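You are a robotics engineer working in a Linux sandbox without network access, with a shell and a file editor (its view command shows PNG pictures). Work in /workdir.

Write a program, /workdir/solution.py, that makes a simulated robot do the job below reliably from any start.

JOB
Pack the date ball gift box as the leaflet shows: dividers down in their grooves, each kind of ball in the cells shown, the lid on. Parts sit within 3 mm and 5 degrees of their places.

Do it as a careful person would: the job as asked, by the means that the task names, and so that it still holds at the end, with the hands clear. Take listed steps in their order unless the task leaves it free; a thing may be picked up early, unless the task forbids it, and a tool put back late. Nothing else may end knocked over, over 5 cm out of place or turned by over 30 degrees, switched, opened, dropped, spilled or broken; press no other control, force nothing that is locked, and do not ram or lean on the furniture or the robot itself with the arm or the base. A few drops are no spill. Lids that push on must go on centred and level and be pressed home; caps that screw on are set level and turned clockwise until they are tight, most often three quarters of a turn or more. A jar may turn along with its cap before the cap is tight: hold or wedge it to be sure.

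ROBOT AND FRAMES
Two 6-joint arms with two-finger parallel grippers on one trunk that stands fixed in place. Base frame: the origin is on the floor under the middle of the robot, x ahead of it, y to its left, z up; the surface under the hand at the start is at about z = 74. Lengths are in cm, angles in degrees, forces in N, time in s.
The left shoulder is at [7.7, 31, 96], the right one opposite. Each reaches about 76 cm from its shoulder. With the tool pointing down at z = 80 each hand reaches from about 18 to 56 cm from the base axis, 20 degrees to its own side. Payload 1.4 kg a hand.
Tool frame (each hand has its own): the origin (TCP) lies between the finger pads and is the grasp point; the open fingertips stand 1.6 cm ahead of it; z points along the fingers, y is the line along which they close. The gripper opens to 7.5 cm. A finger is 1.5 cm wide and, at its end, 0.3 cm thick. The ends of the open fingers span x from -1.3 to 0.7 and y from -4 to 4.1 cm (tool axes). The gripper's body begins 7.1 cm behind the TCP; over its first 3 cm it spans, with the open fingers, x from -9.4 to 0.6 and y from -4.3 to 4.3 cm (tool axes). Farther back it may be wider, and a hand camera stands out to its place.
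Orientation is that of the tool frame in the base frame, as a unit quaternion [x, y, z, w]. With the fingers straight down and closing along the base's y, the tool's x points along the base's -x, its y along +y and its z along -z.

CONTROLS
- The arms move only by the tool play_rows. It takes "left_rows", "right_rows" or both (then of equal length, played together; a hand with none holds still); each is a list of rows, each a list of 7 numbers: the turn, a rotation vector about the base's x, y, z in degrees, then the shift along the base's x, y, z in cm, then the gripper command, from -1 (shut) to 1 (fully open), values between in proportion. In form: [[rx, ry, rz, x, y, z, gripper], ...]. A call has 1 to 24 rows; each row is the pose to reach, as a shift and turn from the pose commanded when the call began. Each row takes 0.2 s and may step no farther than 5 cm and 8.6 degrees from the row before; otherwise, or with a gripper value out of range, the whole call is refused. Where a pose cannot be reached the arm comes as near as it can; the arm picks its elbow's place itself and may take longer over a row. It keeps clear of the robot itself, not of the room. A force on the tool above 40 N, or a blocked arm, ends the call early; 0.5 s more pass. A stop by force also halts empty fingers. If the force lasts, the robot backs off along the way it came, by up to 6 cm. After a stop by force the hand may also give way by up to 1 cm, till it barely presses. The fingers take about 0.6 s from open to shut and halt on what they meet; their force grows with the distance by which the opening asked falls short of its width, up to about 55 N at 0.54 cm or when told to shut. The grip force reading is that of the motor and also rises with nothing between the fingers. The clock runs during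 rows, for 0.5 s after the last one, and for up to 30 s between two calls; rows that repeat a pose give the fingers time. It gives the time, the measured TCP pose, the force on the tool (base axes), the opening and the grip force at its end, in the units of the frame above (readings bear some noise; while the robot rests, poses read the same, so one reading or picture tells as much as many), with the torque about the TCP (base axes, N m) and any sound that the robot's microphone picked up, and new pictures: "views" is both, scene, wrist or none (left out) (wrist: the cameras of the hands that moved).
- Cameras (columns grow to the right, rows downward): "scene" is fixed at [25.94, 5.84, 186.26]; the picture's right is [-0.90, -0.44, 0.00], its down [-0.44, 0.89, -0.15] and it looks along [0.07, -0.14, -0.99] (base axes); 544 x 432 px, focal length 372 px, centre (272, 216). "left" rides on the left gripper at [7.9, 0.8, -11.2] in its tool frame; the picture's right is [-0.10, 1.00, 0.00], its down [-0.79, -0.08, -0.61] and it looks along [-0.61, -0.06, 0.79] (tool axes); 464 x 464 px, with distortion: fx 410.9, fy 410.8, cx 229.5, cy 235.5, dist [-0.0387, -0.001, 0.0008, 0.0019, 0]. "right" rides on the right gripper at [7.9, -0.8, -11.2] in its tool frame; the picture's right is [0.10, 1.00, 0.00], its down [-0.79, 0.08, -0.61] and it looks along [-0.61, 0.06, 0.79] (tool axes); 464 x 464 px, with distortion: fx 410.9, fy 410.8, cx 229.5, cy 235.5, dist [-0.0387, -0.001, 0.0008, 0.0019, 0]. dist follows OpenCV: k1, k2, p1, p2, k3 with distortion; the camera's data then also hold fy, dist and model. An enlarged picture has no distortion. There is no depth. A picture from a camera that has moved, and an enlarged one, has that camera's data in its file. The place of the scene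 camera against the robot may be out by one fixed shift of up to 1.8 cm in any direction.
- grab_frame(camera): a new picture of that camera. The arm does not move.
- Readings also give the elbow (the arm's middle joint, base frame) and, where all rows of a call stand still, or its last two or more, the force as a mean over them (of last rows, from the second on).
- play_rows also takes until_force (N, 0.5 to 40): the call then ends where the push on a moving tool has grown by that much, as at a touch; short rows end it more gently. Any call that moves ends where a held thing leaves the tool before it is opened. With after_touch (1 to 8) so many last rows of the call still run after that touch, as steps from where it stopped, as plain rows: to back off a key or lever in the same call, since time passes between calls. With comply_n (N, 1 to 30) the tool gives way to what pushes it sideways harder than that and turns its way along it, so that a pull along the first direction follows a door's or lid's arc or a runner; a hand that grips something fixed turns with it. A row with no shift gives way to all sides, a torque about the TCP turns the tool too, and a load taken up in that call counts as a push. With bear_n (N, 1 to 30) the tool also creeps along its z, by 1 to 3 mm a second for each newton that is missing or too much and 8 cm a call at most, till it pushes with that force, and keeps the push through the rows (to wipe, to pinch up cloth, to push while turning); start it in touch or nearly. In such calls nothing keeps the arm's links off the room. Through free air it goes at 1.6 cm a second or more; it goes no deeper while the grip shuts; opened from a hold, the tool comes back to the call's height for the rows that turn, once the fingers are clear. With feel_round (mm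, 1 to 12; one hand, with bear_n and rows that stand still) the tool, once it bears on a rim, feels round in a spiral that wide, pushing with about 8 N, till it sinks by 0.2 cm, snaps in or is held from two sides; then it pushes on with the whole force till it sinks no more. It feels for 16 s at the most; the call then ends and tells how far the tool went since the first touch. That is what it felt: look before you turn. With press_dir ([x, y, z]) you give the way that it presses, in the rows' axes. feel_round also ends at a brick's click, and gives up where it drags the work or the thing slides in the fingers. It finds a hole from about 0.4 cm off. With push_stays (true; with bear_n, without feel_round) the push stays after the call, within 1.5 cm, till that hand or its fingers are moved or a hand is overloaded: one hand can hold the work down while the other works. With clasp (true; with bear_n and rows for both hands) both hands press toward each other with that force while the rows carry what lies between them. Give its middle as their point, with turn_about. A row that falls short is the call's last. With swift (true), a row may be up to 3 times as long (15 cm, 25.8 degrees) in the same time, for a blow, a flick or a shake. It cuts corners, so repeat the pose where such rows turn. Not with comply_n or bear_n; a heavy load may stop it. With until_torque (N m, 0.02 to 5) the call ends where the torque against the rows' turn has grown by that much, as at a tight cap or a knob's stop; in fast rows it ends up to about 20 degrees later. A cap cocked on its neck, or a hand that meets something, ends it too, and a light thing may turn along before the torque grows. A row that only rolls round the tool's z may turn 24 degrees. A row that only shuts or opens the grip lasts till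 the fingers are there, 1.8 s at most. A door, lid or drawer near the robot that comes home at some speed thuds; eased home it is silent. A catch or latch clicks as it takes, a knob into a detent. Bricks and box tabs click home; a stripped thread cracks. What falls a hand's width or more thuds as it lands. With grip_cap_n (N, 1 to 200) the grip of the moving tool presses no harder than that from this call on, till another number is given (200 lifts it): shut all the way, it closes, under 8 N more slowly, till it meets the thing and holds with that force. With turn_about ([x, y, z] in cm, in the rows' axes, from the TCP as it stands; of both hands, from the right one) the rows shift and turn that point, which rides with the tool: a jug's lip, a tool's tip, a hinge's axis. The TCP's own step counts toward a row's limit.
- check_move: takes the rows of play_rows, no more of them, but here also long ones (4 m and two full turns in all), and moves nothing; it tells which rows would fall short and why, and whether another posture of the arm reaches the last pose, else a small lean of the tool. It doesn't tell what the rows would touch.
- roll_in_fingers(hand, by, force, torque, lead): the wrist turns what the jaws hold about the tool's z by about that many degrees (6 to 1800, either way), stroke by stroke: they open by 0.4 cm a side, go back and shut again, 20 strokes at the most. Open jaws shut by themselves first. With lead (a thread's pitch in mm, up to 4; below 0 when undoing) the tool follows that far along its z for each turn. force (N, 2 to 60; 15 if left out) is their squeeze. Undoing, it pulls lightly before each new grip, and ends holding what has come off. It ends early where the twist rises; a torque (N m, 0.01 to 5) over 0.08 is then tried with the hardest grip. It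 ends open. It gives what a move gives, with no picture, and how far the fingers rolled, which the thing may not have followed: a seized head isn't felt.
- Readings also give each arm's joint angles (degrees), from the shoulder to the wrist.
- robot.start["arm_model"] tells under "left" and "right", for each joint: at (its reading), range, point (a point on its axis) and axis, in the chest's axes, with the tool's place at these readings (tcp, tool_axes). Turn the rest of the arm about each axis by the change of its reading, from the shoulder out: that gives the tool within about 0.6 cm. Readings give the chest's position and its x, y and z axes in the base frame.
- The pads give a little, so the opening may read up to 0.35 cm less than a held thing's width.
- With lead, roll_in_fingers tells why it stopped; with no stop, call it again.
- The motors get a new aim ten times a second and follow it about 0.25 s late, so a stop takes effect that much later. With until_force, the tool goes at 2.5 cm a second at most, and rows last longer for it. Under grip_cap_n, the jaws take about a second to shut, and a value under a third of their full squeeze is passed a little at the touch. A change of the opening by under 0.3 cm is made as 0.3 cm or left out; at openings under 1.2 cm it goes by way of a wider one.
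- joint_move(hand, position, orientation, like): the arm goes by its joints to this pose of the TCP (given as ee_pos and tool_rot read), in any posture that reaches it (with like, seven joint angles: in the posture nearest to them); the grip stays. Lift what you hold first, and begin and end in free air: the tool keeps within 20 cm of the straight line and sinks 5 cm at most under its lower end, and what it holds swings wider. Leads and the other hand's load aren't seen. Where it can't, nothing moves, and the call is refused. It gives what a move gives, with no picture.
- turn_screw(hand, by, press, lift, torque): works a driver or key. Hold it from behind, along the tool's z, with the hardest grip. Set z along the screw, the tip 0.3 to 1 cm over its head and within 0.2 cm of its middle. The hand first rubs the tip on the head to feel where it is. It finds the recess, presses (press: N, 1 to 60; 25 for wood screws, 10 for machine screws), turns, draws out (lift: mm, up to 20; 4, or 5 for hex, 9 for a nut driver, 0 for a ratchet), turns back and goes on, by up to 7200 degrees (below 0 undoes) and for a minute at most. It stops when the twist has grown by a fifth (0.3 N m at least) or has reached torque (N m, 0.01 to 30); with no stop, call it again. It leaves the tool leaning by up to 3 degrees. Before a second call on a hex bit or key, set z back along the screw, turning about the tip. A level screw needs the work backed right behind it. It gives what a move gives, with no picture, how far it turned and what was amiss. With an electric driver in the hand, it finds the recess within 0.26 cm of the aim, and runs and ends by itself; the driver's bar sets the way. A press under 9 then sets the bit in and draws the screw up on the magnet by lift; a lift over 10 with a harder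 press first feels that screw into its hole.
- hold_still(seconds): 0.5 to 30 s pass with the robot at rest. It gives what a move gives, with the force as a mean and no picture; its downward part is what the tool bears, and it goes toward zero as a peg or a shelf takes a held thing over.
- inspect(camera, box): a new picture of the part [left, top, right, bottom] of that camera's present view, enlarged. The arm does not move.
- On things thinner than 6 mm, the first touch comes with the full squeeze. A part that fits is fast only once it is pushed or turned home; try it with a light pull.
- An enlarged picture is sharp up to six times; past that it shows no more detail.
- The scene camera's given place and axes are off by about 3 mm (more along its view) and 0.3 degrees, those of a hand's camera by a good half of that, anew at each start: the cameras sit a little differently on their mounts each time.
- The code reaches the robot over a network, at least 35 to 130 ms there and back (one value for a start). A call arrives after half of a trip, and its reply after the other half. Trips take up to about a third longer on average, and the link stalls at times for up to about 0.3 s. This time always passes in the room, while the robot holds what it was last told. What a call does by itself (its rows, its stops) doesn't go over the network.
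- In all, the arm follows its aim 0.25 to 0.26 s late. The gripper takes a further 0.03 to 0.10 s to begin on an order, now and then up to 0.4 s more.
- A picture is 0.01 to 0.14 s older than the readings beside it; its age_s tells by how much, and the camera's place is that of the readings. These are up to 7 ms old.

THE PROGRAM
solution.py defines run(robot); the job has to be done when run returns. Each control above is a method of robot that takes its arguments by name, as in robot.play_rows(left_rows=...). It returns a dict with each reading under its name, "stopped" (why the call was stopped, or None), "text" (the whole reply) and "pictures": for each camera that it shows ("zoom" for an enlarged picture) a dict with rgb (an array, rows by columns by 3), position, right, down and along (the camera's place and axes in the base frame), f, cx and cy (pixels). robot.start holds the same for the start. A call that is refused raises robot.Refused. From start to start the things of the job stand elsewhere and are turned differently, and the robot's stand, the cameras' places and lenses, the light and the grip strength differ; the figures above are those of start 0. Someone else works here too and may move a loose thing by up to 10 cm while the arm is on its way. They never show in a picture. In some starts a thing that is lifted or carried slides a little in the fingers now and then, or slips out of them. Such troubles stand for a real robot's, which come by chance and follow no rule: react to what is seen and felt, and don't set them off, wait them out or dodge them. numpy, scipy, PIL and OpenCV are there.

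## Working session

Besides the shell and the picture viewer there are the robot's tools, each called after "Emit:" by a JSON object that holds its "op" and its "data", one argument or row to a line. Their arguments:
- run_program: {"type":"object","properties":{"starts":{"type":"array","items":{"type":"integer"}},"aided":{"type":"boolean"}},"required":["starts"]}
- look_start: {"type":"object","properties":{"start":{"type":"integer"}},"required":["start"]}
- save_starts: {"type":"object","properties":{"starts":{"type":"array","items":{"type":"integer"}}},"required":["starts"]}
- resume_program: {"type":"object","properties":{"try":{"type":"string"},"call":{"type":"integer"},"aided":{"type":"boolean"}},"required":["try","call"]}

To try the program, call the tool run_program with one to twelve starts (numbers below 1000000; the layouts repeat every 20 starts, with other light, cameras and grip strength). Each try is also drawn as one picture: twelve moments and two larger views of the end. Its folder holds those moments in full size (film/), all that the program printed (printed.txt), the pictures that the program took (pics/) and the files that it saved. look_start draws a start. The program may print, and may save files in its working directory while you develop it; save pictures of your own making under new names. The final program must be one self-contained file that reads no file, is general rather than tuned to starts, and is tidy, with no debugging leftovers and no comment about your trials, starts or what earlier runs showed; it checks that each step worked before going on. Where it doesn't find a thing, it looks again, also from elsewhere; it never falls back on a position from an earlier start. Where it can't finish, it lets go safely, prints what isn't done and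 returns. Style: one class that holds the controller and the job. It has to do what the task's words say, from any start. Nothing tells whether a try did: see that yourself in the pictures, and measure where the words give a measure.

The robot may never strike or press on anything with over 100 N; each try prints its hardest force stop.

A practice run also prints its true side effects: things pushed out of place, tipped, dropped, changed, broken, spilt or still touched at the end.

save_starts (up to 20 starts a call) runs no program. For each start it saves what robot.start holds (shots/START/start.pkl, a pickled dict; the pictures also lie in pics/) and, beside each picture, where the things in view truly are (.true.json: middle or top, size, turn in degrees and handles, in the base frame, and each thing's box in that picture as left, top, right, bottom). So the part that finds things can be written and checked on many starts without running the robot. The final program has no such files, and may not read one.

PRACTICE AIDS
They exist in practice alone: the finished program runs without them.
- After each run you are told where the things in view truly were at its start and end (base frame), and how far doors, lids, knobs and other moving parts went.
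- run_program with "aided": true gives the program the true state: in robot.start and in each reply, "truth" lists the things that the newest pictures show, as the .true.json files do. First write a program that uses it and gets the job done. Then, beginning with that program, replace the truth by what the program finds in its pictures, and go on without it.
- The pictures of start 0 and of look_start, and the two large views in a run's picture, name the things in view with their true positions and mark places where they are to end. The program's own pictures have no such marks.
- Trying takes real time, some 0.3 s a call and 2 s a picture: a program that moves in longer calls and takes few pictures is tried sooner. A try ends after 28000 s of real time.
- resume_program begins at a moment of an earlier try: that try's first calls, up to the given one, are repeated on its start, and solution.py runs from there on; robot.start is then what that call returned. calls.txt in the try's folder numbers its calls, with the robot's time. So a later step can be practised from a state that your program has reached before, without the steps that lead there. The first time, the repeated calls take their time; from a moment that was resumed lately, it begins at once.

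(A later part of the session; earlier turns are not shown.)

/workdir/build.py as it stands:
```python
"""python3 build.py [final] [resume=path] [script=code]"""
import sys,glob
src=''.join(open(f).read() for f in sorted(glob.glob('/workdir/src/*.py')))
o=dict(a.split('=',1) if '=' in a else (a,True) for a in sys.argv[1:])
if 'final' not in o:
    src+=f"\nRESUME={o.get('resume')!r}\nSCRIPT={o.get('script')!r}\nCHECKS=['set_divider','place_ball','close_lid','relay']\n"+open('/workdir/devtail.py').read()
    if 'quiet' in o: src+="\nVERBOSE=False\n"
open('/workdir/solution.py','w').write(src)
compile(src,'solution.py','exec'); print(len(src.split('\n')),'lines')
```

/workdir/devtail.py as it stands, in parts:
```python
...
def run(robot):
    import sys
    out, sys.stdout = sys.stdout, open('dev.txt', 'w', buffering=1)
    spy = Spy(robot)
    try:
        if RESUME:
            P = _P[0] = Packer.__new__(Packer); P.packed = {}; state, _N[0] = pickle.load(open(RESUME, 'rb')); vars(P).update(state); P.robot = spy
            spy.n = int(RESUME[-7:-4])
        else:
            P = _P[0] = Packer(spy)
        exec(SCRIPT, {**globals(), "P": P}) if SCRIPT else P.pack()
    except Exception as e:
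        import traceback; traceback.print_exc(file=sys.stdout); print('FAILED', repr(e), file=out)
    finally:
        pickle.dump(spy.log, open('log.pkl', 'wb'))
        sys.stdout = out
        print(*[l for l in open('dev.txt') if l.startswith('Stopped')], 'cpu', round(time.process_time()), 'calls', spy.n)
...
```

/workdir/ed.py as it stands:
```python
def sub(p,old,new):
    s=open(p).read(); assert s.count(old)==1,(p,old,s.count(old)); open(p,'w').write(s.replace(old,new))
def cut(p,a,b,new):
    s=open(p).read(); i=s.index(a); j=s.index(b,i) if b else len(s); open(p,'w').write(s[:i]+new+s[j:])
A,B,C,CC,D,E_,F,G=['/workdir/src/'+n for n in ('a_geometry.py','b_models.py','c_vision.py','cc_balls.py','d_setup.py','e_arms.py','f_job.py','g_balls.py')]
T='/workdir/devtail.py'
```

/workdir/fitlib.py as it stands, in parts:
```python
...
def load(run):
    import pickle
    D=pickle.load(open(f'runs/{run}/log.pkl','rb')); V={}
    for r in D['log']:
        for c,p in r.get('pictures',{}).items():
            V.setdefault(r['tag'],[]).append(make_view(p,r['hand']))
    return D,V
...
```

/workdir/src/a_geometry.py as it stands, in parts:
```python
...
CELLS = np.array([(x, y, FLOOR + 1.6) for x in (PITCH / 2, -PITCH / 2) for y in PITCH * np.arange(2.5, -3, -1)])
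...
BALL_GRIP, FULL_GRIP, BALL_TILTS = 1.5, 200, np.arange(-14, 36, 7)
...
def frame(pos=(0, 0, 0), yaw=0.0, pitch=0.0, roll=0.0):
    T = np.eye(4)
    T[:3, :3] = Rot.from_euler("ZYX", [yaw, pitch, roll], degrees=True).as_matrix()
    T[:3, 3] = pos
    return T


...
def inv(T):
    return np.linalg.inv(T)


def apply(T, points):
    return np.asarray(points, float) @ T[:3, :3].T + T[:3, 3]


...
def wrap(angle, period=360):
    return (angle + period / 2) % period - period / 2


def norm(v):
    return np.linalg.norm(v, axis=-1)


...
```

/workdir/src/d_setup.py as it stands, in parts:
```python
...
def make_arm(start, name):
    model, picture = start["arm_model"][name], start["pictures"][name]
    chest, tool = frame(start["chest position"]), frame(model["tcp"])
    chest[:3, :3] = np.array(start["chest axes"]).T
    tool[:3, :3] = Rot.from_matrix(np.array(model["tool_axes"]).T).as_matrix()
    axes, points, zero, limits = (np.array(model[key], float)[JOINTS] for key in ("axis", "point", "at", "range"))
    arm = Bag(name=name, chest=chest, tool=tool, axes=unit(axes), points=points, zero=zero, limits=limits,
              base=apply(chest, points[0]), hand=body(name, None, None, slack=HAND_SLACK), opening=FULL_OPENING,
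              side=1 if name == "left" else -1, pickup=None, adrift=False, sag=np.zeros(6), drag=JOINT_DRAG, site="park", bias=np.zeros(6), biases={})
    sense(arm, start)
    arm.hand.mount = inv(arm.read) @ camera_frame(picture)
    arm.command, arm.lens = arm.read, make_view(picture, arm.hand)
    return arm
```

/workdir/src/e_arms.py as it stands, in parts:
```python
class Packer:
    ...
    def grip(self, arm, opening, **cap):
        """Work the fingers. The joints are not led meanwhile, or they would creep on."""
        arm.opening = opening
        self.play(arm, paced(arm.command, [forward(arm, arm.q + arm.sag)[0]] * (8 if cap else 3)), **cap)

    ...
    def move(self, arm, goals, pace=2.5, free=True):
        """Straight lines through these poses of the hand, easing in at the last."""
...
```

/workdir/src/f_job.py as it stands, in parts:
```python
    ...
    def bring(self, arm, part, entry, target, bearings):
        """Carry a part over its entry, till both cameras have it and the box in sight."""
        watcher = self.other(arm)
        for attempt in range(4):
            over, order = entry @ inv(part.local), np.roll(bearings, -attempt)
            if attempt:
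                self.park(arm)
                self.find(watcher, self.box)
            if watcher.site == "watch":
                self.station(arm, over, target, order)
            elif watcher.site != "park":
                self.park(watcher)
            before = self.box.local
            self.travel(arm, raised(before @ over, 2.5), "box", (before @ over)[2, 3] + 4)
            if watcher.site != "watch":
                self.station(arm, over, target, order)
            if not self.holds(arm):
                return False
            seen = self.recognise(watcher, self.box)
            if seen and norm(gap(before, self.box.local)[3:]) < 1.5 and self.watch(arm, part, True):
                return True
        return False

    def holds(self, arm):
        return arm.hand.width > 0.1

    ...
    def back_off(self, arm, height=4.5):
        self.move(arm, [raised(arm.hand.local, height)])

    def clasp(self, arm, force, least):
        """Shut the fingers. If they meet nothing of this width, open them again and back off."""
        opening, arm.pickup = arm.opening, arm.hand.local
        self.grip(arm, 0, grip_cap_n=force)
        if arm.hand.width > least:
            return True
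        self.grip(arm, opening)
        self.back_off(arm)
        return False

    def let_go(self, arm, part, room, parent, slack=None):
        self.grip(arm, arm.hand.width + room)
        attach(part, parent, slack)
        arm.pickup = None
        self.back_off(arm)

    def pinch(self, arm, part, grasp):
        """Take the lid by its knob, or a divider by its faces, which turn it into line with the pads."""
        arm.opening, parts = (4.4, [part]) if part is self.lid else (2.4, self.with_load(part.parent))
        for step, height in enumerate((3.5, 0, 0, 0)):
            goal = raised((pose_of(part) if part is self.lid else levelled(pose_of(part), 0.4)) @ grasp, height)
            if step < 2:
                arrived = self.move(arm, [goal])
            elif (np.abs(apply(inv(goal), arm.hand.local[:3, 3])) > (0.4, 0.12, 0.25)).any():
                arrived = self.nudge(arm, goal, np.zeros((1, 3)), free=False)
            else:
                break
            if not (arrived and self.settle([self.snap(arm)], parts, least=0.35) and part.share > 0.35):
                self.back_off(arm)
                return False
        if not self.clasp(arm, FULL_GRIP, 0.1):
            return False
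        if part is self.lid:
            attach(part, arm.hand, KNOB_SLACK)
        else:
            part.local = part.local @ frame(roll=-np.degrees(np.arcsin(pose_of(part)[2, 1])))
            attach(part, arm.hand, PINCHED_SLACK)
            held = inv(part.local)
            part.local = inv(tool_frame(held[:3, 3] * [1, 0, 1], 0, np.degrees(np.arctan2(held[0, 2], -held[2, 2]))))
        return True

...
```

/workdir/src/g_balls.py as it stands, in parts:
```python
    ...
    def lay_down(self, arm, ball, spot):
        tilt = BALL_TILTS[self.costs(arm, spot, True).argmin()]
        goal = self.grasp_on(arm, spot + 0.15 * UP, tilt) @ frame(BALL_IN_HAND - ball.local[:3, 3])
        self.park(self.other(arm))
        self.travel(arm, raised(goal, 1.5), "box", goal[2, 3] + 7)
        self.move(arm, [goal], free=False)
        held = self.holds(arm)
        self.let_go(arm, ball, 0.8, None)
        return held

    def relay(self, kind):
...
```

View /workdir/runs/032_start22/film.png

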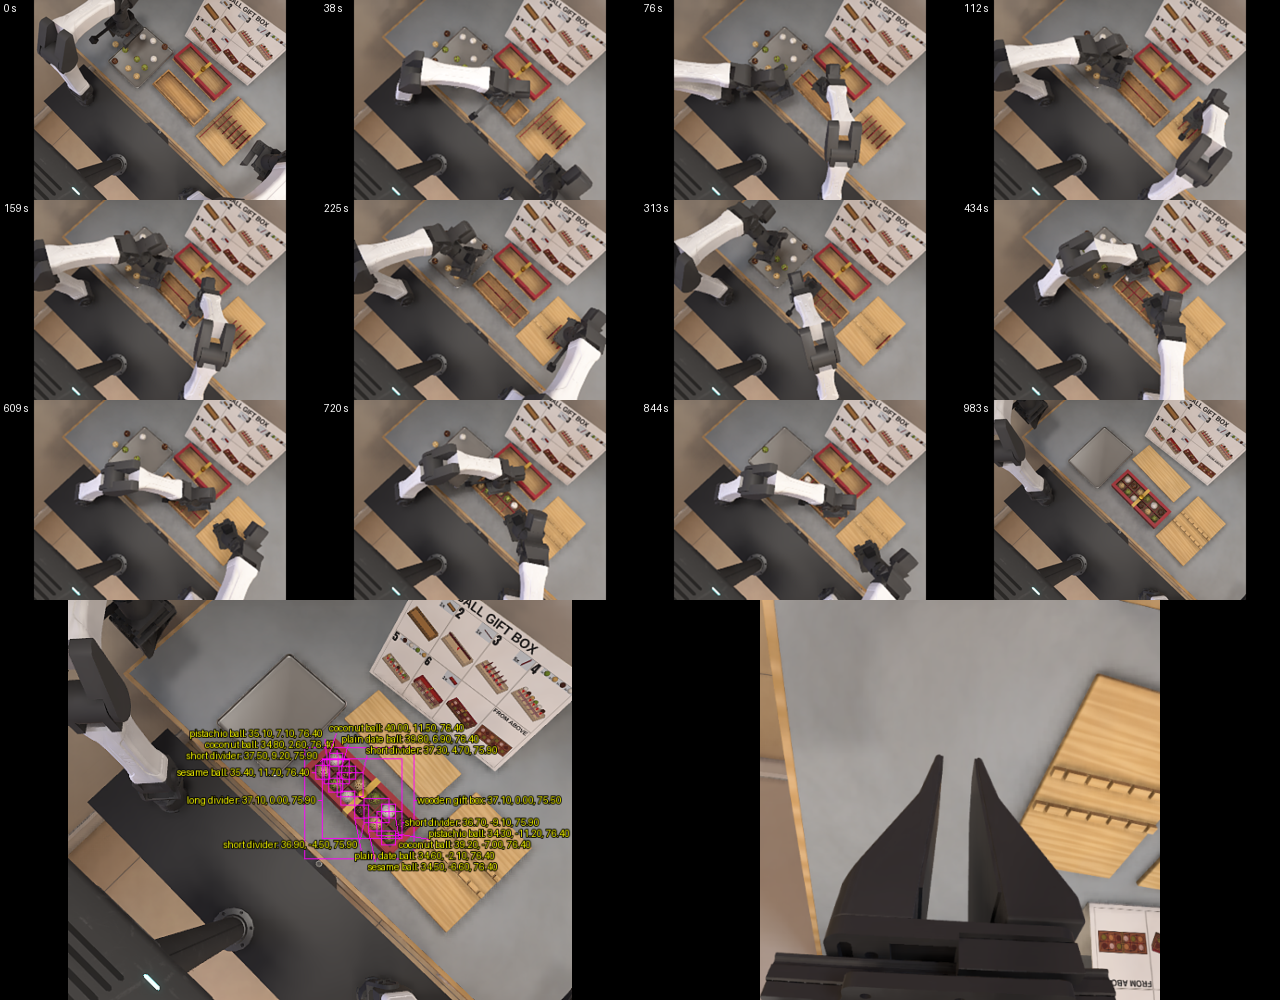

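```bash
cd /workdir && python3 build.py resume=/workdir/runs/031_start22/state588.pkl script="P.lid.shape=lid_shape()
P.packed={int(norm(CELLS-b.local[:3,3]).argmin()):b for b in P.balls}
for c in (7,2):
    b=P.packed.pop(c); P.balls=list(P.packed.values()); P.park(P.right); P.key[c]=(P.key[c]+1)%4; old=Packer.gather
    def g(self,ball,cell,h): ball.kind=b.kind; return old(self,ball,cell,h)
    def s(self): Packer.gather=old; P.key[c]=b.kind; del P.survey; P.survey()
    Packer.gather=g; P.survey=partial(s,P); P.rescue(); P.key[c]=b.kind
    P.fill_row([c])
P.withdraw()"
```

```text
1612 lines
```

Emit:
{"op": "resume_program", "data": {
  "try": "031_start22",
  "call": 588,
  "aided": true
}}

```text
start 22: the program ran to its end; ended at 884 s after 1 calls; force stops 0; side effects: none; picture: runs/033_start22/film.png
truly, at the start (base frame, cm): wooden gift box middle [38.0, 0.7, 75.5], turned -94.0 degrees; long divider middle [43.4, -20.3, 76.3], turned -5.0 degrees; short divider middle [43.2, -23.4, 76.3], turned -5.0 degrees; short divider middle [42.9, -26.4, 76.3], turned -5.0 degrees; short divider middle [42.6, -29.5, 76.3], turned -5.0 degrees; short divider middle [42.4, -32.6, 76.3], turned -5.0 degrees; short divider middle [42.1, -35.7, 76.3], turned -5.0 degrees; coconut ball middle [50.5, 31.6, 76.0], turned 30.0 degrees; plain date ball middle [44.1, 44.8, 75.6], turned -95.0 degrees; sesame ball middle [35.6, 44.9, 75.6], turned 163.0 degrees; pistachio ball middle [36.9, 38.8, 76.0], turned -106.0 degrees; coconut ball middle [48.4, 37.2, 76.0], turned 90.0 degrees; plain date ball middle [28.7, 38.2, 76.0], turned 142.0 degrees; sesame ball middle [30.6, 30.4, 76.0], turned 110.0 degrees; pistachio ball middle [37.3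, 30.7, 76.0], turned -67.0 degrees; coconut ball middle [43.3, 24.4, 76.0], turned -8.0 degrees
truly, at the end (base frame, cm): wooden gift box middle [37.1, 0.0, 75.5], turned -93.0 degrees; long divider middle [37.1, 0.0, 75.9], turned 87.0 degrees; short divider middle [36.7, -9.1, 75.9], turned -3.0 degrees; short divider middle [36.9, -4.5, 75.9], turned -3.0 degrees; short divider middle [37.1, 0.0, 75.9], turned -2.0 degrees; short divider middle [37.3, 4.7, 75.9], turned -3.0 degrees; short divider middle [37.5, 9.2, 75.9], turned -2.0 degrees; coconut ball middle [39.2, -7.0, 76.4], turned -15.0 degrees; plain date ball middle [34.6, -2.1, 76.4], turned -163.0 degrees; sesame ball middle [34.5, -6.6, 76.4], turned 86.0 degrees; pistachio ball middle [34.3, -11.2, 76.4], turned -176.0 degrees; coconut ball middle [34.8, 2.6, 76.4], turned 41.0 degrees; plain date ball middle [39.8, 6.9, 76.4], turned 60.0 degrees; sesame ball middle [35.4, 11.7, 76.4], turned 79.0 degrees; pistachio ball middle [35.1, 7.1, 76.4], turned -104.0 degrees; coconut ball middle [40.0, 11.4, 76.4], turned -27.0 degrees
FAILED PicklingError("Can't pickle <function s at 0x7f114d92cf40>: import of module '<run_path>' failed")
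cpu 0 calls 589
```

```bash
cd /workdir && python3 build.py resume=/workdir/runs/031_start22/state588.pkl script="P.lid.shape=lid_shape()
P.packed={int(norm(CELLS-b.local[:3,3]).argmin()):b for b in P.balls}
for c in (0,7,3,10):
    b=P.packed.pop(c); P.balls=list(P.packed.values()); P.park(P.right); key=list(P.key)
    if c: P.key[c],P.key[c+1]=key[c+1],key[c]
    P.rescue(); P.key=key
    P.fill_row([c])
P.withdraw()"; python3 - <<'EOF'
import pickle,glob,numpy as np
from lib import *
for d in sorted(glob.glob('/workdir/runs/031*')):
    log=pickle.load(open(d+'/log.pkl','rb')); last={}; out=[]
    for n,(name,kw,r) in enumerate(log[:640]):
        t=r.get('truth')
        if not t: continue
        box=[b for b in t if b['name']=='wooden gift box']
        if not box: continue
        B=frame((*box[0]['centre'][:2],74),wrap(box[0]['yaw']+90,180))
        for b in t:
            if 'ball' in b['name'] and b['centre'][2]<76.6:
                p=apply(inv(B),b['centre']); c=norm(CELLS-p).argmin(); o=(p-CELLS[c])[:2]
                if norm(o)<1.2:
                    if c in last and norm(o-last[c][0])>0.3: out.append(f'cell{c} placed@{last[c][1]} c{n+1} {last[c][0]}->{o}')
                    if c not in last or norm(o-last[c][0])>0.3: last[c]=o,n+1
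    print(d[-7:],out)
EOF
```

```text
1612 lines
start20 []
start21 []
start22 ['cell0 placed@298 c599 [-0.    0.04]->[-0.61  0.1 ]']
start25 ['cell0 placed@285 c635 [0.   0.16]->[-0.3  0.2]']
```

Emit:
{"op": "resume_program", "data": {
  "try": "031_start22",
  "call": 588,
  "aided": true
}}

```text
start 22: the program ran to its end; ended at 1399 s after 287 calls; force stops 0; side effects: none; picture: runs/034_start22/film.png
truly, at the start (base frame, cm): wooden gift box middle [38.0, 0.7, 75.5], turned -94.0 degrees; long divider middle [43.4, -20.3, 76.3], turned -5.0 degrees; short divider middle [43.2, -23.4, 76.3], turned -5.0 degrees; short divider middle [42.9, -26.4, 76.3], turned -5.0 degrees; short divider middle [42.6, -29.5, 76.3], turned -5.0 degrees; short divider middle [42.4, -32.6, 76.3], turned -5.0 degrees; short divider middle [42.1, -35.7, 76.3], turned -5.0 degrees; coconut ball middle [50.5, 31.6, 76.0], turned 30.0 degrees; plain date ball middle [44.1, 44.8, 75.6], turned -95.0 degrees; sesame ball middle [35.6, 44.9, 75.6], turned 163.0 degrees; pistachio ball middle [36.9, 38.8, 76.0], turned -106.0 degrees; coconut ball middle [48.4, 37.2, 76.0], turned 90.0 degrees; plain date ball middle [28.7, 38.2, 76.0], turned 142.0 degrees; sesame ball middle [30.6, 30.4, 76.0], turned 110.0 degrees; pistachio ball middle [37.3, 30.7, 76.0], turned -67.0 degrees; coconut ball middle [43.3, 24.4, 76.0], turned -8.0 degrees
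truly, at the end (base frame, cm): wooden gift box middle [37.1, 0.0, 75.5], turned -93.0 degrees; long divider middle [37.1, 0.0, 75.9], turned 87.0 degrees; short divider middle [36.7, -9.1, 75.9], turned -3.0 degrees; short divider middle [36.9, -4.6, 75.9], turned -3.0 degrees; short divider middle [37.1, 0.0, 75.9], turned -3.0 degrees; short divider middle [37.3, 4.6, 75.9], turned -3.0 degrees; short divider middle [37.5, 9.2, 75.9], turned -3.0 degrees; coconut ball middle [39.2, -7.0, 76.4], turned -15.0 degrees; plain date ball middle [34.6, -2.1, 76.4], turned -163.0 degrees; sesame ball middle [34.4, -6.6, 76.4], turned 115.0 degrees; pistachio ball middle [34.3, -11.3, 76.4], turned -176.0 degrees; coconut ball middle [34.8, 2.5, 76.4], turned 41.0 degrees; plain date ball middle [39.8, 6.9, 76.4], turned 60.0 degrees; sesame ball middle [35.4, 11.7, 76.4], turned 79.0 degrees; pistachio ball middle [35.1, 7.2, 76.4], turned -90.0 degrees; coconut ball middle [40.1, 11.5, 76.4], turned -28.0 degrees
cpu 33 calls 875
```

```bash
cd /workdir && grep -E '^(==|gather|rests|take|took|surv| !!|watch f|Stop|Trace)' runs/034_start22/dev.txt | grep -v checkpoint | cut -c1-170
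```

```text
== rescue
gather 0 [0.01 0.06 0.31]
gathered left 2.68 [-0.8  0.8  0.3] tips [-0.24  0.4   0.69  0.67 -0.52  0.81]
rests 1.1373884097569027 [0.06 0.1  0.1 ] true [-0.01  0.14  0.  ]
== rescue
gather 7 [-0.4  -0.08  0.77]
gathered left 2.4 [ 0.7 -0.2 -0.9] tips [-0.54  0.46  0.9   0.39 -0.44  0.88]
surveyed 1 [(3, 42, 23)]
== place_ball 0 7
take left pistachio [42.16 22.72 75.85] 0
took True width 3.2 force 2.6 in hand [-0.21  0.    0.89]
rests 0.8219259764614262 [-0.12  0.13  0.1 ] true [-0.17  0.18  0.  ]
== rescue
gather 3 [-0.17  0.13  0.39]
gathered right 2.74 [-0.4 -0.8  0.2] tips [-0.05  0.01  0.95  0.85  0.88  1.29]
 !! 719 play_rows stopped in row 10 (right hand): the held thing left the tool; the commanded pose is now the measured one ['stopped in row 10 (right hand): the held thin
surveyed 1 [(3, 33, 17)]
== place_ball 21 3
take left pistachio [33.18 17.14 75.85] 21
took True width 3.34 force 1.2 in hand [-0.15  0.    0.96]
rests 0.8295657222058634 [-0.48 -0.53  0.16]
gather 3 [-0.48 -0.53  0.16]
gathered left 2.16 [-3.6  3.9  2. ] tips [ 0.1   0.02  1.01  0.97 -0.84  1.46]
rests 0.9363660700597913 [0.24 0.23 0.11]
gather 3 [0.24 0.23 0.11]
gathered left 2.72 [-0.1  0.5 -0.4] tips [-0.06  0.    0.78  0.8  -0.86  1.22]
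rests 0.9788292157227716 [0.   0.04 0.11]
== rescue
gather 10 [ 0.56 -0.13 -0.73]
gathered right 2.74 [ 1.7  1.4 -0.2] tips [-0.55 -0.3   0.93  0.36  0.63  0.93]
surveyed 1 [(2, 33, 17)]
== place_ball 21 10
take left sesame [32.54 17.27 75.85] 21
 !! 834 play_rows stopped in row 3 (left hand): the held thing left the tool; the commanded pose is now the measured one ['stopped in row 3 (left hand): the held thing le
took True width 1.66 force 0.0 in hand [-0.14  0.    1.22]
surveyed 1 [(2, 32, 17)]
== place_ball 21 10
take left sesame [32.17 17.13 75.85] 21
took True width 3.22 force 3.2 in hand [-0.16  0.    1.03]
rests 1.0155059304327045 [-0.09  0.24  0.11] true [-0.05  0.17  0.  ]
```

```bash
cd /workdir && python3 - <<'EOF'
import pickle,numpy as np
log=pickle.load(open('/workdir/runs/034_start22/log.pkl','rb'))
for n in list(range(712,722))+list(range(830,837)):
    name,kw,r=log[n-589]
    if name!='play_rows': continue
    a='left' if 'left_rows' in kw else 'right'
    print(n,a,r['t'],len(kw[a+'_rows']),kw.get('grip_cap_n'),r.get(a+'_grip_width'),r.get(a+'_finger_force'),r.get(a+'_ee_pos'),[ (t['centre']) for t in r.get('truth') or [] if 'sesame' in t['name'] and t['centre'][1]>14], (r['stopped'] or '')[:30])
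EOF
grep -n -B14 ' !! 834' runs/034_start22/dev.txt | cut -c1-150
```

```text
712 right 1087.0 9 None 4.0 0.1 [39.26, -2.06, 79.0] [] 
713 right 1089.2 8 1.5 2.74 1.7 [39.28, -2.1, 79.03] [] 
714 right 1090.4 3 None 3.74 0.1 [39.3, -2.11, 79.04] [] 
715 right 1092.8 9 None 3.76 0.4 [39.08, -2.23, 78.51] [] 
716 right 1095.0 8 1.5 3.12 3.8 [39.1, -2.22, 78.55] [] 
717 right 1097.2 8 None 3.12 3.3 [38.94, -2.35, 84.09] [] 
718 left 1103.8 19 None 3.72 0.1 [24.2, 50.67, 99.78] [] 
719 right 1107.5 18 None 0.0 0.6 [30.9, 20.5, 84.72] [] stopped in row 10 (right hand)
720 right 1109.9 9 None 0.0 1.1 [29.65, 23.42, 77.49] [] 
721 right 1111.1 3 None 0.8 0.2 [29.67, 23.46, 77.57] [] 
831 left 1313.4 7 None 4.8 0.0 [32.3, 18.39, 76.95] [[33.0, 17.5, 75.7]] 
833 left 1316.2 8 1.5 3.08 5.5 [32.37, 18.44, 76.97] [[33.1, 17.6, 75.7]] 
834 left 1317.7 7 None 1.66 0.0 [32.62, 18.35, 80.5] [[32.7, 17.6, 75.6]] stopped in row 3 (left hand): 
835 left 1321.6 17 None 0.0 16.7 [34.08, -5.55, 82.22] [[32.7, 17.6, 75.6]] 
836 right 1325.9 18 None 4.0 0.1 [26.95, -26.49, 97.78] [[32.7, 17.6, 75.6]] 
338- fit440 c823 0.1s box:159/0.62 sho:8/0.57 l=0.55[ 0.17 -0.02  0.03  0.01 -0.05 -0.02]
339- fit441 c823 0.0s box:258/0.87 sho:9/0.64 l=0.77[-0.02  0.   -0.01 -0.    0.01  0.  ]
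340-  l c824 dq[-60.92 -44.37  36.5    4.31  -9.06 -60.29] err[ 0.46 -0.94 -0.81  0.45  0.52  0.97] xyz[ 0.   -0.06  0.59] sd 0.51 0.83
341-surveyed 1 [(2, 33, 17)]
342-== checkpoint 825
343-== place_ball 21 10
344-  r c826 dq[ 0.24 -0.93  1.58 -0.82  0.33  0.53] err[-0.09 -0.16 -1.11  0.17 -0.09 -0.24] xyz[ 0.23 -0.26  0.51] sd 0.34 0.91
345-take left sesame [32.54 17.27 75.85] 21
346-  l c827 dq[ 32.94  16.78  27.45 -54.24  -4.67  -6.86] err[ 0.09  0.93 -0.08 -0.24  0.04  0.35] xyz[-0.06 -0.04 -0.33] sd 0.29 0.69
347- pin [33.09 17.34 75.76] seen [ 0.04 -0.03 -0.06]
348-  l c829 dq[  0.5   10.29   0.53 -11.46   0.13   0.33] err[-0.02  0.41 -0.04 -0.18  0.04  0.37] xyz[-0.01 -0.   -0.15] sd 0.16 0.61
349- pin [33.2  17.34 75.65] seen [-0.07 -0.04  0.05] [ 0.08 -0.01 -0.08]
350-  l c831 dq[ 0.75  8.51 -0.48 -8.24  0.2   0.41] err[-0.22 -0.06  0.15 -0.4  -0.26 -0.25] xyz[0.09 0.02 0.  ] sd 0.18 0.62
351- pin [33.31 17.32 75.5 ] seen [-0.04  0.01  0.07] [ 0.06  0.04 -0.08]
352: !! 834 play_rows stopped in row 3 (left hand): the held thing left the tool; the commanded pose is now the measured one ['stopped in row 3 (left 
```

```bash
cd /workdir && cat > e4.py <<'EOF'
from ed import *
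sub(F,"        return arm.hand.width > 0.1","        return arm.hand.width > arm.least_width")
sub(F,'''    def clasp(self, arm, force, least):''','''    def clasp(self, arm, force, least_width):''')
sub(F,'''        opening, arm.pickup = arm.opening, arm.hand.local
        self.grip(arm, 0, grip_cap_n=force)
        if arm.hand.width > least:''','''        opening, arm.pickup, arm.least_width = arm.opening, arm.hand.local, least_width
        self.grip(arm, 0, grip_cap_n=force)
        if self.holds(arm):''')
sub(F,"self.clasp(arm, FULL_GRIP, 0.1)","self.clasp(arm, FULL_GRIP, 1.5 if part is self.lid else 0.1)")
sub(D,"pickup=None, ","pickup=None, least_width=0, ")
sub(G,'''        self.back_off(arm)
        return True

    def lower_into''','''        self.back_off(arm)
        return self.holds(arm)

    def lower_into''')
sub(G,'''        self.move(arm, [goal], free=False)
        held = self.holds(arm)
        self.let_go(arm, ball, 0.8, None)
        return held
''','''        if not self.holds(arm):
            return False
        self.move(arm, [goal], free=False)
        self.let_go(arm, ball, 0.8, None)
        return True
''')
sub(T,"vars(P).update(state); P.robot = spy","vars(P).update(state); P.robot = spy\n            for a in P.arms: vars(a).setdefault('least_width', 0)")
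EOF
python3 e4.py; python3 build.py resume=/workdir/runs/031_start22/state588.pkl script="P.lid.shape=lid_shape()
P.packed={int(norm(CELLS-b.local[:3,3]).argmin()):b for b in P.balls}
P.park(P.right)
arm=P.gather(P.packed[7],7,(-45,45))
P.grip(arm,3.75); P.sink(arm, -0.6 / forward(arm, arm.q)[1][5, SHOULDER])
P.grip(arm,0,grip_cap_n=10); print('squeezed',arm.hand.width,P.robot.last[arm.name+'_finger_force'],P.robot.last['text'][-400:])
P.grip(arm,3.7); P.back_off(arm); P.withdraw()"
```

```text
1614 lines
```

Emit:
{"op": "resume_program", "data": {
  "try": "031_start22",
  "call": 588,
  "aided": true
}}

```text
start 22: the program ran to its end; ended at 944 s after 35 calls; force stops 0; side effects: none; picture: runs/035_start22/film.png
truly, at the start (base frame, cm): wooden gift box middle [38.0, 0.7, 75.5], turned -94.0 degrees; long divider middle [43.4, -20.3, 76.3], turned -5.0 degrees; short divider middle [43.2, -23.4, 76.3], turned -5.0 degrees; short divider middle [42.9, -26.4, 76.3], turned -5.0 degrees; short divider middle [42.6, -29.5, 76.3], turned -5.0 degrees; short divider middle [42.4, -32.6, 76.3], turned -5.0 degrees; short divider middle [42.1, -35.7, 76.3], turned -5.0 degrees; coconut ball middle [50.5, 31.6, 76.0], turned 30.0 degrees; plain date ball middle [44.1, 44.8, 75.6], turned -95.0 degrees; sesame ball middle [35.6, 44.9, 75.6], turned 163.0 degrees; pistachio ball middle [36.9, 38.8, 76.0], turned -106.0 degrees; coconut ball middle [48.4, 37.2, 76.0], turned 90.0 degrees; plain date ball middle [28.7, 38.2, 76.0], turned 142.0 degrees; sesame ball middle [30.6, 30.4, 76.0], turned 110.0 degrees; pistachio ball middle [37.3, 30.7, 76.0], turned -67.0 degrees; coconut ball middle [43.3, 24.4, 76.0], turned -8.0 degrees
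truly, at the end (base frame, cm): wooden gift box middle [37.1, 0.0, 75.5], turned -93.0 degrees; long divider middle [37.1, 0.0, 75.9], turned 87.0 degrees; short divider middle [36.7, -9.1, 75.9], turned -3.0 degrees; short divider middle [36.9, -4.5, 75.9], turned -3.0 degrees; short divider middle [37.1, 0.0, 75.9], turned -2.0 degrees; short divider middle [37.3, 4.7, 75.9], turned -3.0 degrees; short divider middle [37.5, 9.2, 75.9], turned -3.0 degrees; coconut ball middle [39.2, -7.0, 76.4], turned -15.0 degrees; plain date ball middle [34.6, -2.1, 76.4], turned -163.0 degrees; sesame ball middle [34.5, -6.6, 76.4], turned 86.0 degrees; pistachio ball middle [34.3, -11.2, 76.4], turned -176.0 degrees; coconut ball middle [34.8, 2.6, 76.4], turned 41.0 degrees; plain date ball middle [39.8, 6.9, 76.4], turned 60.0 degrees; sesame ball middle [35.4, 11.7, 76.4], turned 79.0 degrees; pistachio ball middle [35.2, 7.2, 76.4], turned -102.0 degrees; coconut ball middle [40.0, 11.4, 76.4], turned -27.0 degrees
cpu 2 calls 623
```

```bash
cd /workdir && grep -A6 squeezed runs/035_start22/dev.txt | cut -c1-250; python3 - <<'EOF'
import pickle,glob,numpy as np
F=[]
for d in sorted(glob.glob('/workdir/runs/031*')+glob.glob('/workdir/runs/026*')):
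    log=pickle.load(open(d+'/log.pkl','rb')); f=[]
    for name,kw,r in log:
        if kw.get('grip_cap_n')==1.5:
            a='left' if 'left_rows' in kw else 'right'; f.append(r[a+'_finger_force'])
    print(d[-7:],f)
EOF
```

```text
squeezed 2.86 12.2  [-0.8, -0.2, -0.1]
right_mean force: [-0.27, -0.51, 0.89]
right_moment: [0.01, 0.05, 0.05]
right_grip_width: 1.32
right_finger_force: 0.0
right_joint angles: [30.8, -15.7, 0.0, 125.2, 42.7, 70.1, -27.7]
right_elbow: [1.6, -32.6, 121.4]
start11 [2.1, 2.7, 3.9, 3.5, 5.9, 1.3, 5.5, 6.5, 1.5, 4.4, 5.2, 1.7]
_start3 [2.9, 3.4, 18.0, 2.7, 0.0, 2.2, 3.4, 5.2, 2.0, 0.9, 5.0, 1.4, 0.0, 0.2, 0.0, 0.1, 0.1, 0.1, 1.7, 5.3]
_start6 [3.2, 1.8, 5.4, 5.8, 4.4, 2.1, 3.4, 4.9, 1.5, 2.2, 2.2, 5.0]
_start9 []
start20 [5.4, 3.2, 2.6, 6.1, 3.0, 2.9, 1.6, 1.1, 3.1, 1.7, 6.1, 4.9, 0.5, 1.4, 1.9]
start21 [3.5, 2.0, 3.6, 4.6, 2.5, 1.8, 5.5, 5.6, 3.4, 4.5, 4.9, 2.6]
start22 [1.9, 5.5, 5.6, 6.1, 5.6, 4.7, 6.1, 3.7, 20.2, 5.8, 2.1, 2.2]
start25 [6.1, 0.9, 1.9, 3.6, 5.8, 3.4, 6.0, 6.6, 13.5, 0.4, 5.8, 6.1]
```

```bash
cd /workdir && python3 - <<'EOF'
import pickle,glob,numpy as np
for d in ['031_start22','031_start25','026_start3']:
    log=pickle.load(open('runs/'+d+'/log.pkl','rb'))
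    for i,(name,kw,r) in enumerate(log):
        if kw.get('grip_cap_n')==1.5:
            a='left' if 'left_rows' in kw else 'right'
            seq=[(x[2][a+'_grip_width'],x[2][a+'_finger_force']) for x in log[i:i+9] if x[0]=='play_rows']
            if r[a+'_finger_force']>6 or i%5==0: print(d[-7:],i+1,a,seq[:6])
EOF
grep -il "dent" runs/*/printed.txt notes* 2>/dev/null | head; ls
```

```text
start22 365 left [(3.12, 6.1), (3.14, 5.9), (3.14, 5.5), (3.14, 5.4), (3.14, 5.5), (3.14, 5.6)]
start22 453 left [(3.24, 6.1), (3.24, 5.7), (3.24, 5.4), (3.24, 5.6), (3.24, 5.7), (3.24, 5.5)]
start22 499 left [(3.18, 20.2), (3.22, 5.3), (3.22, 5.5), (3.18, 4.4), (3.18, 3.9)]
start25 265 left [(3.23, 6.1), (3.23, 5.8), (3.23, 5.7), (3.23, 5.7), (3.23, 6.2), (3.23, 5.7)]
start25 416 left [(3.23, 3.4), (3.23, 2.8), (3.23, 3.7), (3.23, 3.3), (3.23, 3.3)]
start25 464 left [(3.23, 6.6), (3.23, 5.7), (3.23, 5.7), (3.23, 6.1), (3.23, 6.6), (3.23, 6.2)]
start25 495 left [(3.23, 13.5), (3.23, 5.8), (3.23, 4.9), (3.23, 5.6), (3.23, 5.7), (3.23, 5.6)]
start25 578 left [(3.23, 6.1), (3.23, 6.2), (3.23, 5.8), (3.23, 6.0), (3.23, 6.2), (3.23, 6.4)]
_start3 597 left [(3.01, 18.0), (3.1, 5.4), (3.1, 5.3), (3.1, 5.3)]
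_start3 651 left [(1.74, 0.0), (4.84, 0.0), (4.84, 0.1), (4.84, 0.1), (4.84, 0.1), (4.84, 0.1)]
_start3 666 left [(3.25, 2.2), (3.25, 1.7), (3.25, 2.0), (3.25, 1.9), (3.25, 2.2), (3.25, 1.8)]
_start3 801 left [(3.22, 5.0), (3.22, 4.8), (3.22, 5.2), (3.22, 5.4), (3.22, 5.1)]
_start3 861 left [(1.74, 0.0), (4.84, 0.2), (4.84, 0.1), (4.84, 0.0), (4.84, 0.0), (4.84, 0.0)]
_start3 991 left [(3.25, 1.7), (3.25, 1.5), (3.25, 0.9), (3.25, 1.0), (3.25, 1.4), (3.25, 1.1)]
_start3 1036 left [(3.22, 5.3), (3.22, 5.6), (3.19, 3.5), (3.19, 3.8), (3.19, 3.3), (3.19, 3.7)]
__pycache__
an1.py
an10.py
an11.py
an12.py
an13.py
an14.py
an15.py
an16.py
an16h.py
an17.py
an18.py
an19.py
an2.py
an20.py
an21.py
an22.py
an23.py
an24.py
an25.py
an26.py
an27.py
an28.py
an29.py
an3.py
an30.py
an31.py
an32.py
an33.py
an34.py
an35.py
an36.py
an4.py
an5.py
an6.py
an7.py
an8.py
an9.py
build.py
dev.py
devtail.py
e1.py
e2.py
e3.py
e4.py
ed.py
exp1.py
exp2.py
exp_drop.txt
exp_high.txt
fitlib.py
kin.py
lib.py
mod.py
mont.py
pics
runs
shots
slides.py
solution.py
src
src_bak_026
src_bak_030
start0
summ.py
t1.py
t2.py
t3.py
t_fall.py
t_scene.py
t_win.py
t_win2.py
t_win3.py
tones.npy
tr.py
tr2.py
v
vis.py
```

```bash
cd /workdir && python3 build.py resume=/workdir/runs/031_start22/state588.pkl script="P.lid.shape=lid_shape()
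P.packed={int(norm(CELLS-b.local[:3,3]).argmin()):b for b in P.balls}
P.park(P.right)
arm=P.gather(P.packed[7],7,(-45,45))
P.grip(arm,3.75); P.sink(arm, -0.7 / forward(arm, arm.q)[1][5, SHOULDER])
for cap in (1.5,20,200):
    P.grip(arm,0,grip_cap_n=cap); P.grip(arm,0); print('squeezed',arm.hand.width,P.robot.last[arm.name+'_finger_force'],[t for t in P.robot.truth if 'pist' in t['name']])
P.grip(arm,3.7); P.grip(arm,0,grip_cap_n=1.5); print('squeezed',arm.hand.width)
P.grip(arm,3.7); P.back_off(arm); P.watch(arm,P.packed[7]); P.withdraw()"
```

```text
1614 lines
```

Emit:
{"op": "resume_program", "data": {
  "try": "031_start22",
  "call": 588,
  "aided": true
}}

```text
start 22: the program ran to its end; ended at 940 s after 34 calls; force stops 0; side effects: none; picture: runs/036_start22/film.png
truly, at the start (base frame, cm): wooden gift box middle [38.0, 0.7, 75.5], turned -94.0 degrees; long divider middle [43.4, -20.3, 76.3], turned -5.0 degrees; short divider middle [43.2, -23.4, 76.3], turned -5.0 degrees; short divider middle [42.9, -26.4, 76.3], turned -5.0 degrees; short divider middle [42.6, -29.5, 76.3], turned -5.0 degrees; short divider middle [42.4, -32.6, 76.3], turned -5.0 degrees; short divider middle [42.1, -35.7, 76.3], turned -5.0 degrees; coconut ball middle [50.5, 31.6, 76.0], turned 30.0 degrees; plain date ball middle [44.1, 44.8, 75.6], turned -95.0 degrees; sesame ball middle [35.6, 44.9, 75.6], turned 163.0 degrees; pistachio ball middle [36.9, 38.8, 76.0], turned -106.0 degrees; coconut ball middle [48.4, 37.2, 76.0], turned 90.0 degrees; plain date ball middle [28.7, 38.2, 76.0], turned 142.0 degrees; sesame ball middle [30.6, 30.4, 76.0], turned 110.0 degrees; pistachio ball middle [37.3, 30.7, 76.0], turned -67.0 degrees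; coconut ball middle [43.3, 24.4, 76.0], turned -8.0 degrees
truly, at the end (base frame, cm): wooden gift box middle [37.1, 0.0, 75.5], turned -93.0 degrees; long divider middle [37.1, 0.0, 75.9], turned 87.0 degrees; short divider middle [36.7, -9.1, 75.9], turned -3.0 degrees; short divider middle [36.9, -4.5, 75.9], turned -3.0 degrees; short divider middle [37.1, 0.0, 75.9], turned -2.0 degrees; short divider middle [37.3, 4.7, 75.9], turned -3.0 degrees; short divider middle [37.5, 9.2, 75.9], turned -3.0 degrees; coconut ball middle [39.2, -7.0, 76.4], turned -15.0 degrees; plain date ball middle [34.6, -2.1, 76.4], turned -163.0 degrees; sesame ball middle [34.5, -6.6, 76.4], turned 86.0 degrees; pistachio ball middle [34.3, -11.3, 76.4], turned -176.0 degrees; coconut ball middle [34.8, 2.6, 76.4], turned 41.0 degrees; plain date ball middle [39.8, 6.9, 76.4], turned 60.0 degrees; sesame ball middle [35.4, 11.7, 76.4], turned 79.0 degrees; pistachio ball middle [35.2, 7.1, 76.4], turned -103.0 degrees; coconut ball middle [40.0, 11.4, 76.4], turned -27.0 degrees
cpu 2 calls 622
```

```bash
cd /workdir && grep squeezed runs/036_start22/dev.txt | cut -c1-330
```

```text
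squeezed 2.92 3.5 [{'name': 'pistachio ball', 'centre': [34.3, -11.2, 76.4], 'size': [3.4, 3.3, 3.2], 'yaw': -176.0, 'tilt': 0, 'foot_top_z': [74.8, 78.0]}, {'name': 'pistachio ball', 'centre': [35.2, 7.2, 76.4], 'size': [3.4, 3.3, 3.2], 'yaw': -104.0, 'tilt': 0, 'foot_top_z': [74.8, 78.0]}]
squeezed 2.66 14.9 [{'name': 'pistachio ball', 'centre': [34.3, -11.2, 76.4], 'size': [3.4, 3.3, 3.2], 'yaw': -176.0, 'tilt': 0, 'foot_top_z': [74.8, 78.0]}, {'name': 'pistachio ball', 'centre': [35.2, 7.1, 76.4], 'size': [3.4, 3.3, 3.2], 'yaw': -103.0, 'tilt': 1, 'foot_top_z': [74.8, 78.1]}]
squeezed 0.0 40.9 [{'name': 'pistachio ball', 'centre': [34.3, -11.3, 76.4], 'size': [3.4, 3.3, 3.2], 'yaw': -176.0, 'tilt': 0, 'foot_top_z': [74.8, 78.0]}, {'name': 'pistachio ball', 'centre': [35.2, 7.1, 76.4], 'size': [3.4, 3.3, 3.2], 'yaw': -103.0, 'tilt': 0, 'foot_top_z': [74.8, 78.0]}]
squeezed 0.0
```

```bash
cd /workdir && python3 build.py resume=/workdir/runs/031_start22/state588.pkl script="P.lid.shape=lid_shape()
P.packed={int(norm(CELLS-b.local[:3,3]).argmin()):b for b in P.balls}
b=P.packed.pop(7); P.balls=list(P.packed.values()); P.park(P.right); P.key[7],P.key[8]=P.key[8],P.key[7]
P.rescue(); arm=P.left
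P.close_in(arm,P.loose()[0],0)
for cap in (1.5,8,20,200):
    P.grip(arm,0,grip_cap_n=cap); P.grip(arm,0); print('squeezed',arm.hand.width,P.robot.last[arm.name+'_finger_force'],[t for t in P.robot.truth if 'pist' in t['name'] and t['centre'][1]>14])
P.grip(arm,3.9); P.grip(arm,0,grip_cap_n=1.5); print('squeezed',arm.hand.width)
P.grip(arm,4.5); P.back_off(arm); P.snap(arm); P.withdraw()"
```

```text
1614 lines
```

Emit:
{"op": "resume_program", "data": {
  "try": "031_start22",
  "call": 588,
  "aided": true
}}

```text
start 22: the program ran to its end; ended at 989 s after 59 calls; force stops 0; side effects: none; picture: runs/037_start22/film.png
truly, at the start (base frame, cm): wooden gift box middle [38.0, 0.7, 75.5], turned -94.0 degrees; long divider middle [43.4, -20.3, 76.3], turned -5.0 degrees; short divider middle [43.2, -23.4, 76.3], turned -5.0 degrees; short divider middle [42.9, -26.4, 76.3], turned -5.0 degrees; short divider middle [42.6, -29.5, 76.3], turned -5.0 degrees; short divider middle [42.4, -32.6, 76.3], turned -5.0 degrees; short divider middle [42.1, -35.7, 76.3], turned -5.0 degrees; coconut ball middle [50.5, 31.6, 76.0], turned 30.0 degrees; plain date ball middle [44.1, 44.8, 75.6], turned -95.0 degrees; sesame ball middle [35.6, 44.9, 75.6], turned 163.0 degrees; pistachio ball middle [36.9, 38.8, 76.0], turned -106.0 degrees; coconut ball middle [48.4, 37.2, 76.0], turned 90.0 degrees; plain date ball middle [28.7, 38.2, 76.0], turned 142.0 degrees; sesame ball middle [30.6, 30.4, 76.0], turned 110.0 degrees; pistachio ball middle [37.3, 30.7, 76.0], turned -67.0 degrees; coconut ball middle [43.3, 24.4, 76.0], turned -8.0 degrees
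truly, at the end (base frame, cm): wooden gift box middle [37.1, 0.0, 75.5], turned -93.0 degrees; long divider middle [37.1, 0.0, 75.9], turned 87.0 degrees; short divider middle [36.7, -9.1, 75.9], turned -3.0 degrees; short divider middle [36.9, -4.5, 75.9], turned -3.0 degrees; short divider middle [37.1, 0.0, 75.9], turned -2.0 degrees; short divider middle [37.3, 4.7, 75.9], turned -3.0 degrees; short divider middle [37.5, 9.2, 75.9], turned -2.0 degrees; coconut ball middle [39.2, -7.0, 76.4], turned -15.0 degrees; plain date ball middle [34.6, -2.1, 76.4], turned -163.0 degrees; sesame ball middle [34.5, -6.6, 76.4], turned 86.0 degrees; pistachio ball middle [34.3, -11.2, 76.4], turned -176.0 degrees; coconut ball middle [34.8, 2.6, 76.4], turned 41.0 degrees; plain date ball middle [39.8, 6.9, 76.4], turned 60.0 degrees; sesame ball middle [35.4, 11.7, 76.4], turned 79.0 degrees; pistachio ball middle [42.4, 23.7, 76.0], turned -64.0 degrees; coconut ball middle [40.0, 11.4, 76.4], turned -27.0 degrees
cpu 5 calls 647
```

```bash
cd /workdir && grep squeezed runs/037_start22/dev.txt | cut -c1-330
```

```text
squeezed 3.22 2.7 [{'name': 'pistachio ball', 'centre': [42.3, 23.7, 76.0], 'size': [3.4, 3.3, 3.2], 'yaw': -64.0, 'tilt': 1, 'foot_top_z': [74.4, 77.7]}]
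squeezed 3.16 9.3 [{'name': 'pistachio ball', 'centre': [42.3, 23.7, 76.0], 'size': [3.4, 3.3, 3.2], 'yaw': -64.0, 'tilt': 1, 'foot_top_z': [74.4, 77.7]}]
squeezed 3.12 20.1 [{'name': 'pistachio ball', 'centre': [42.3, 23.7, 76.0], 'size': [3.4, 3.3, 3.2], 'yaw': -64.0, 'tilt': 1, 'foot_top_z': [74.4, 77.7]}]
squeezed 3.08 50.7 [{'name': 'pistachio ball', 'centre': [42.4, 23.7, 76.1], 'size': [3.4, 3.3, 3.2], 'yaw': -64.0, 'tilt': 1, 'foot_top_z': [74.4, 77.7]}]
squeezed 3.22
```

```bash
cd /workdir && python3 build.py
```

```text
1614 lines
```

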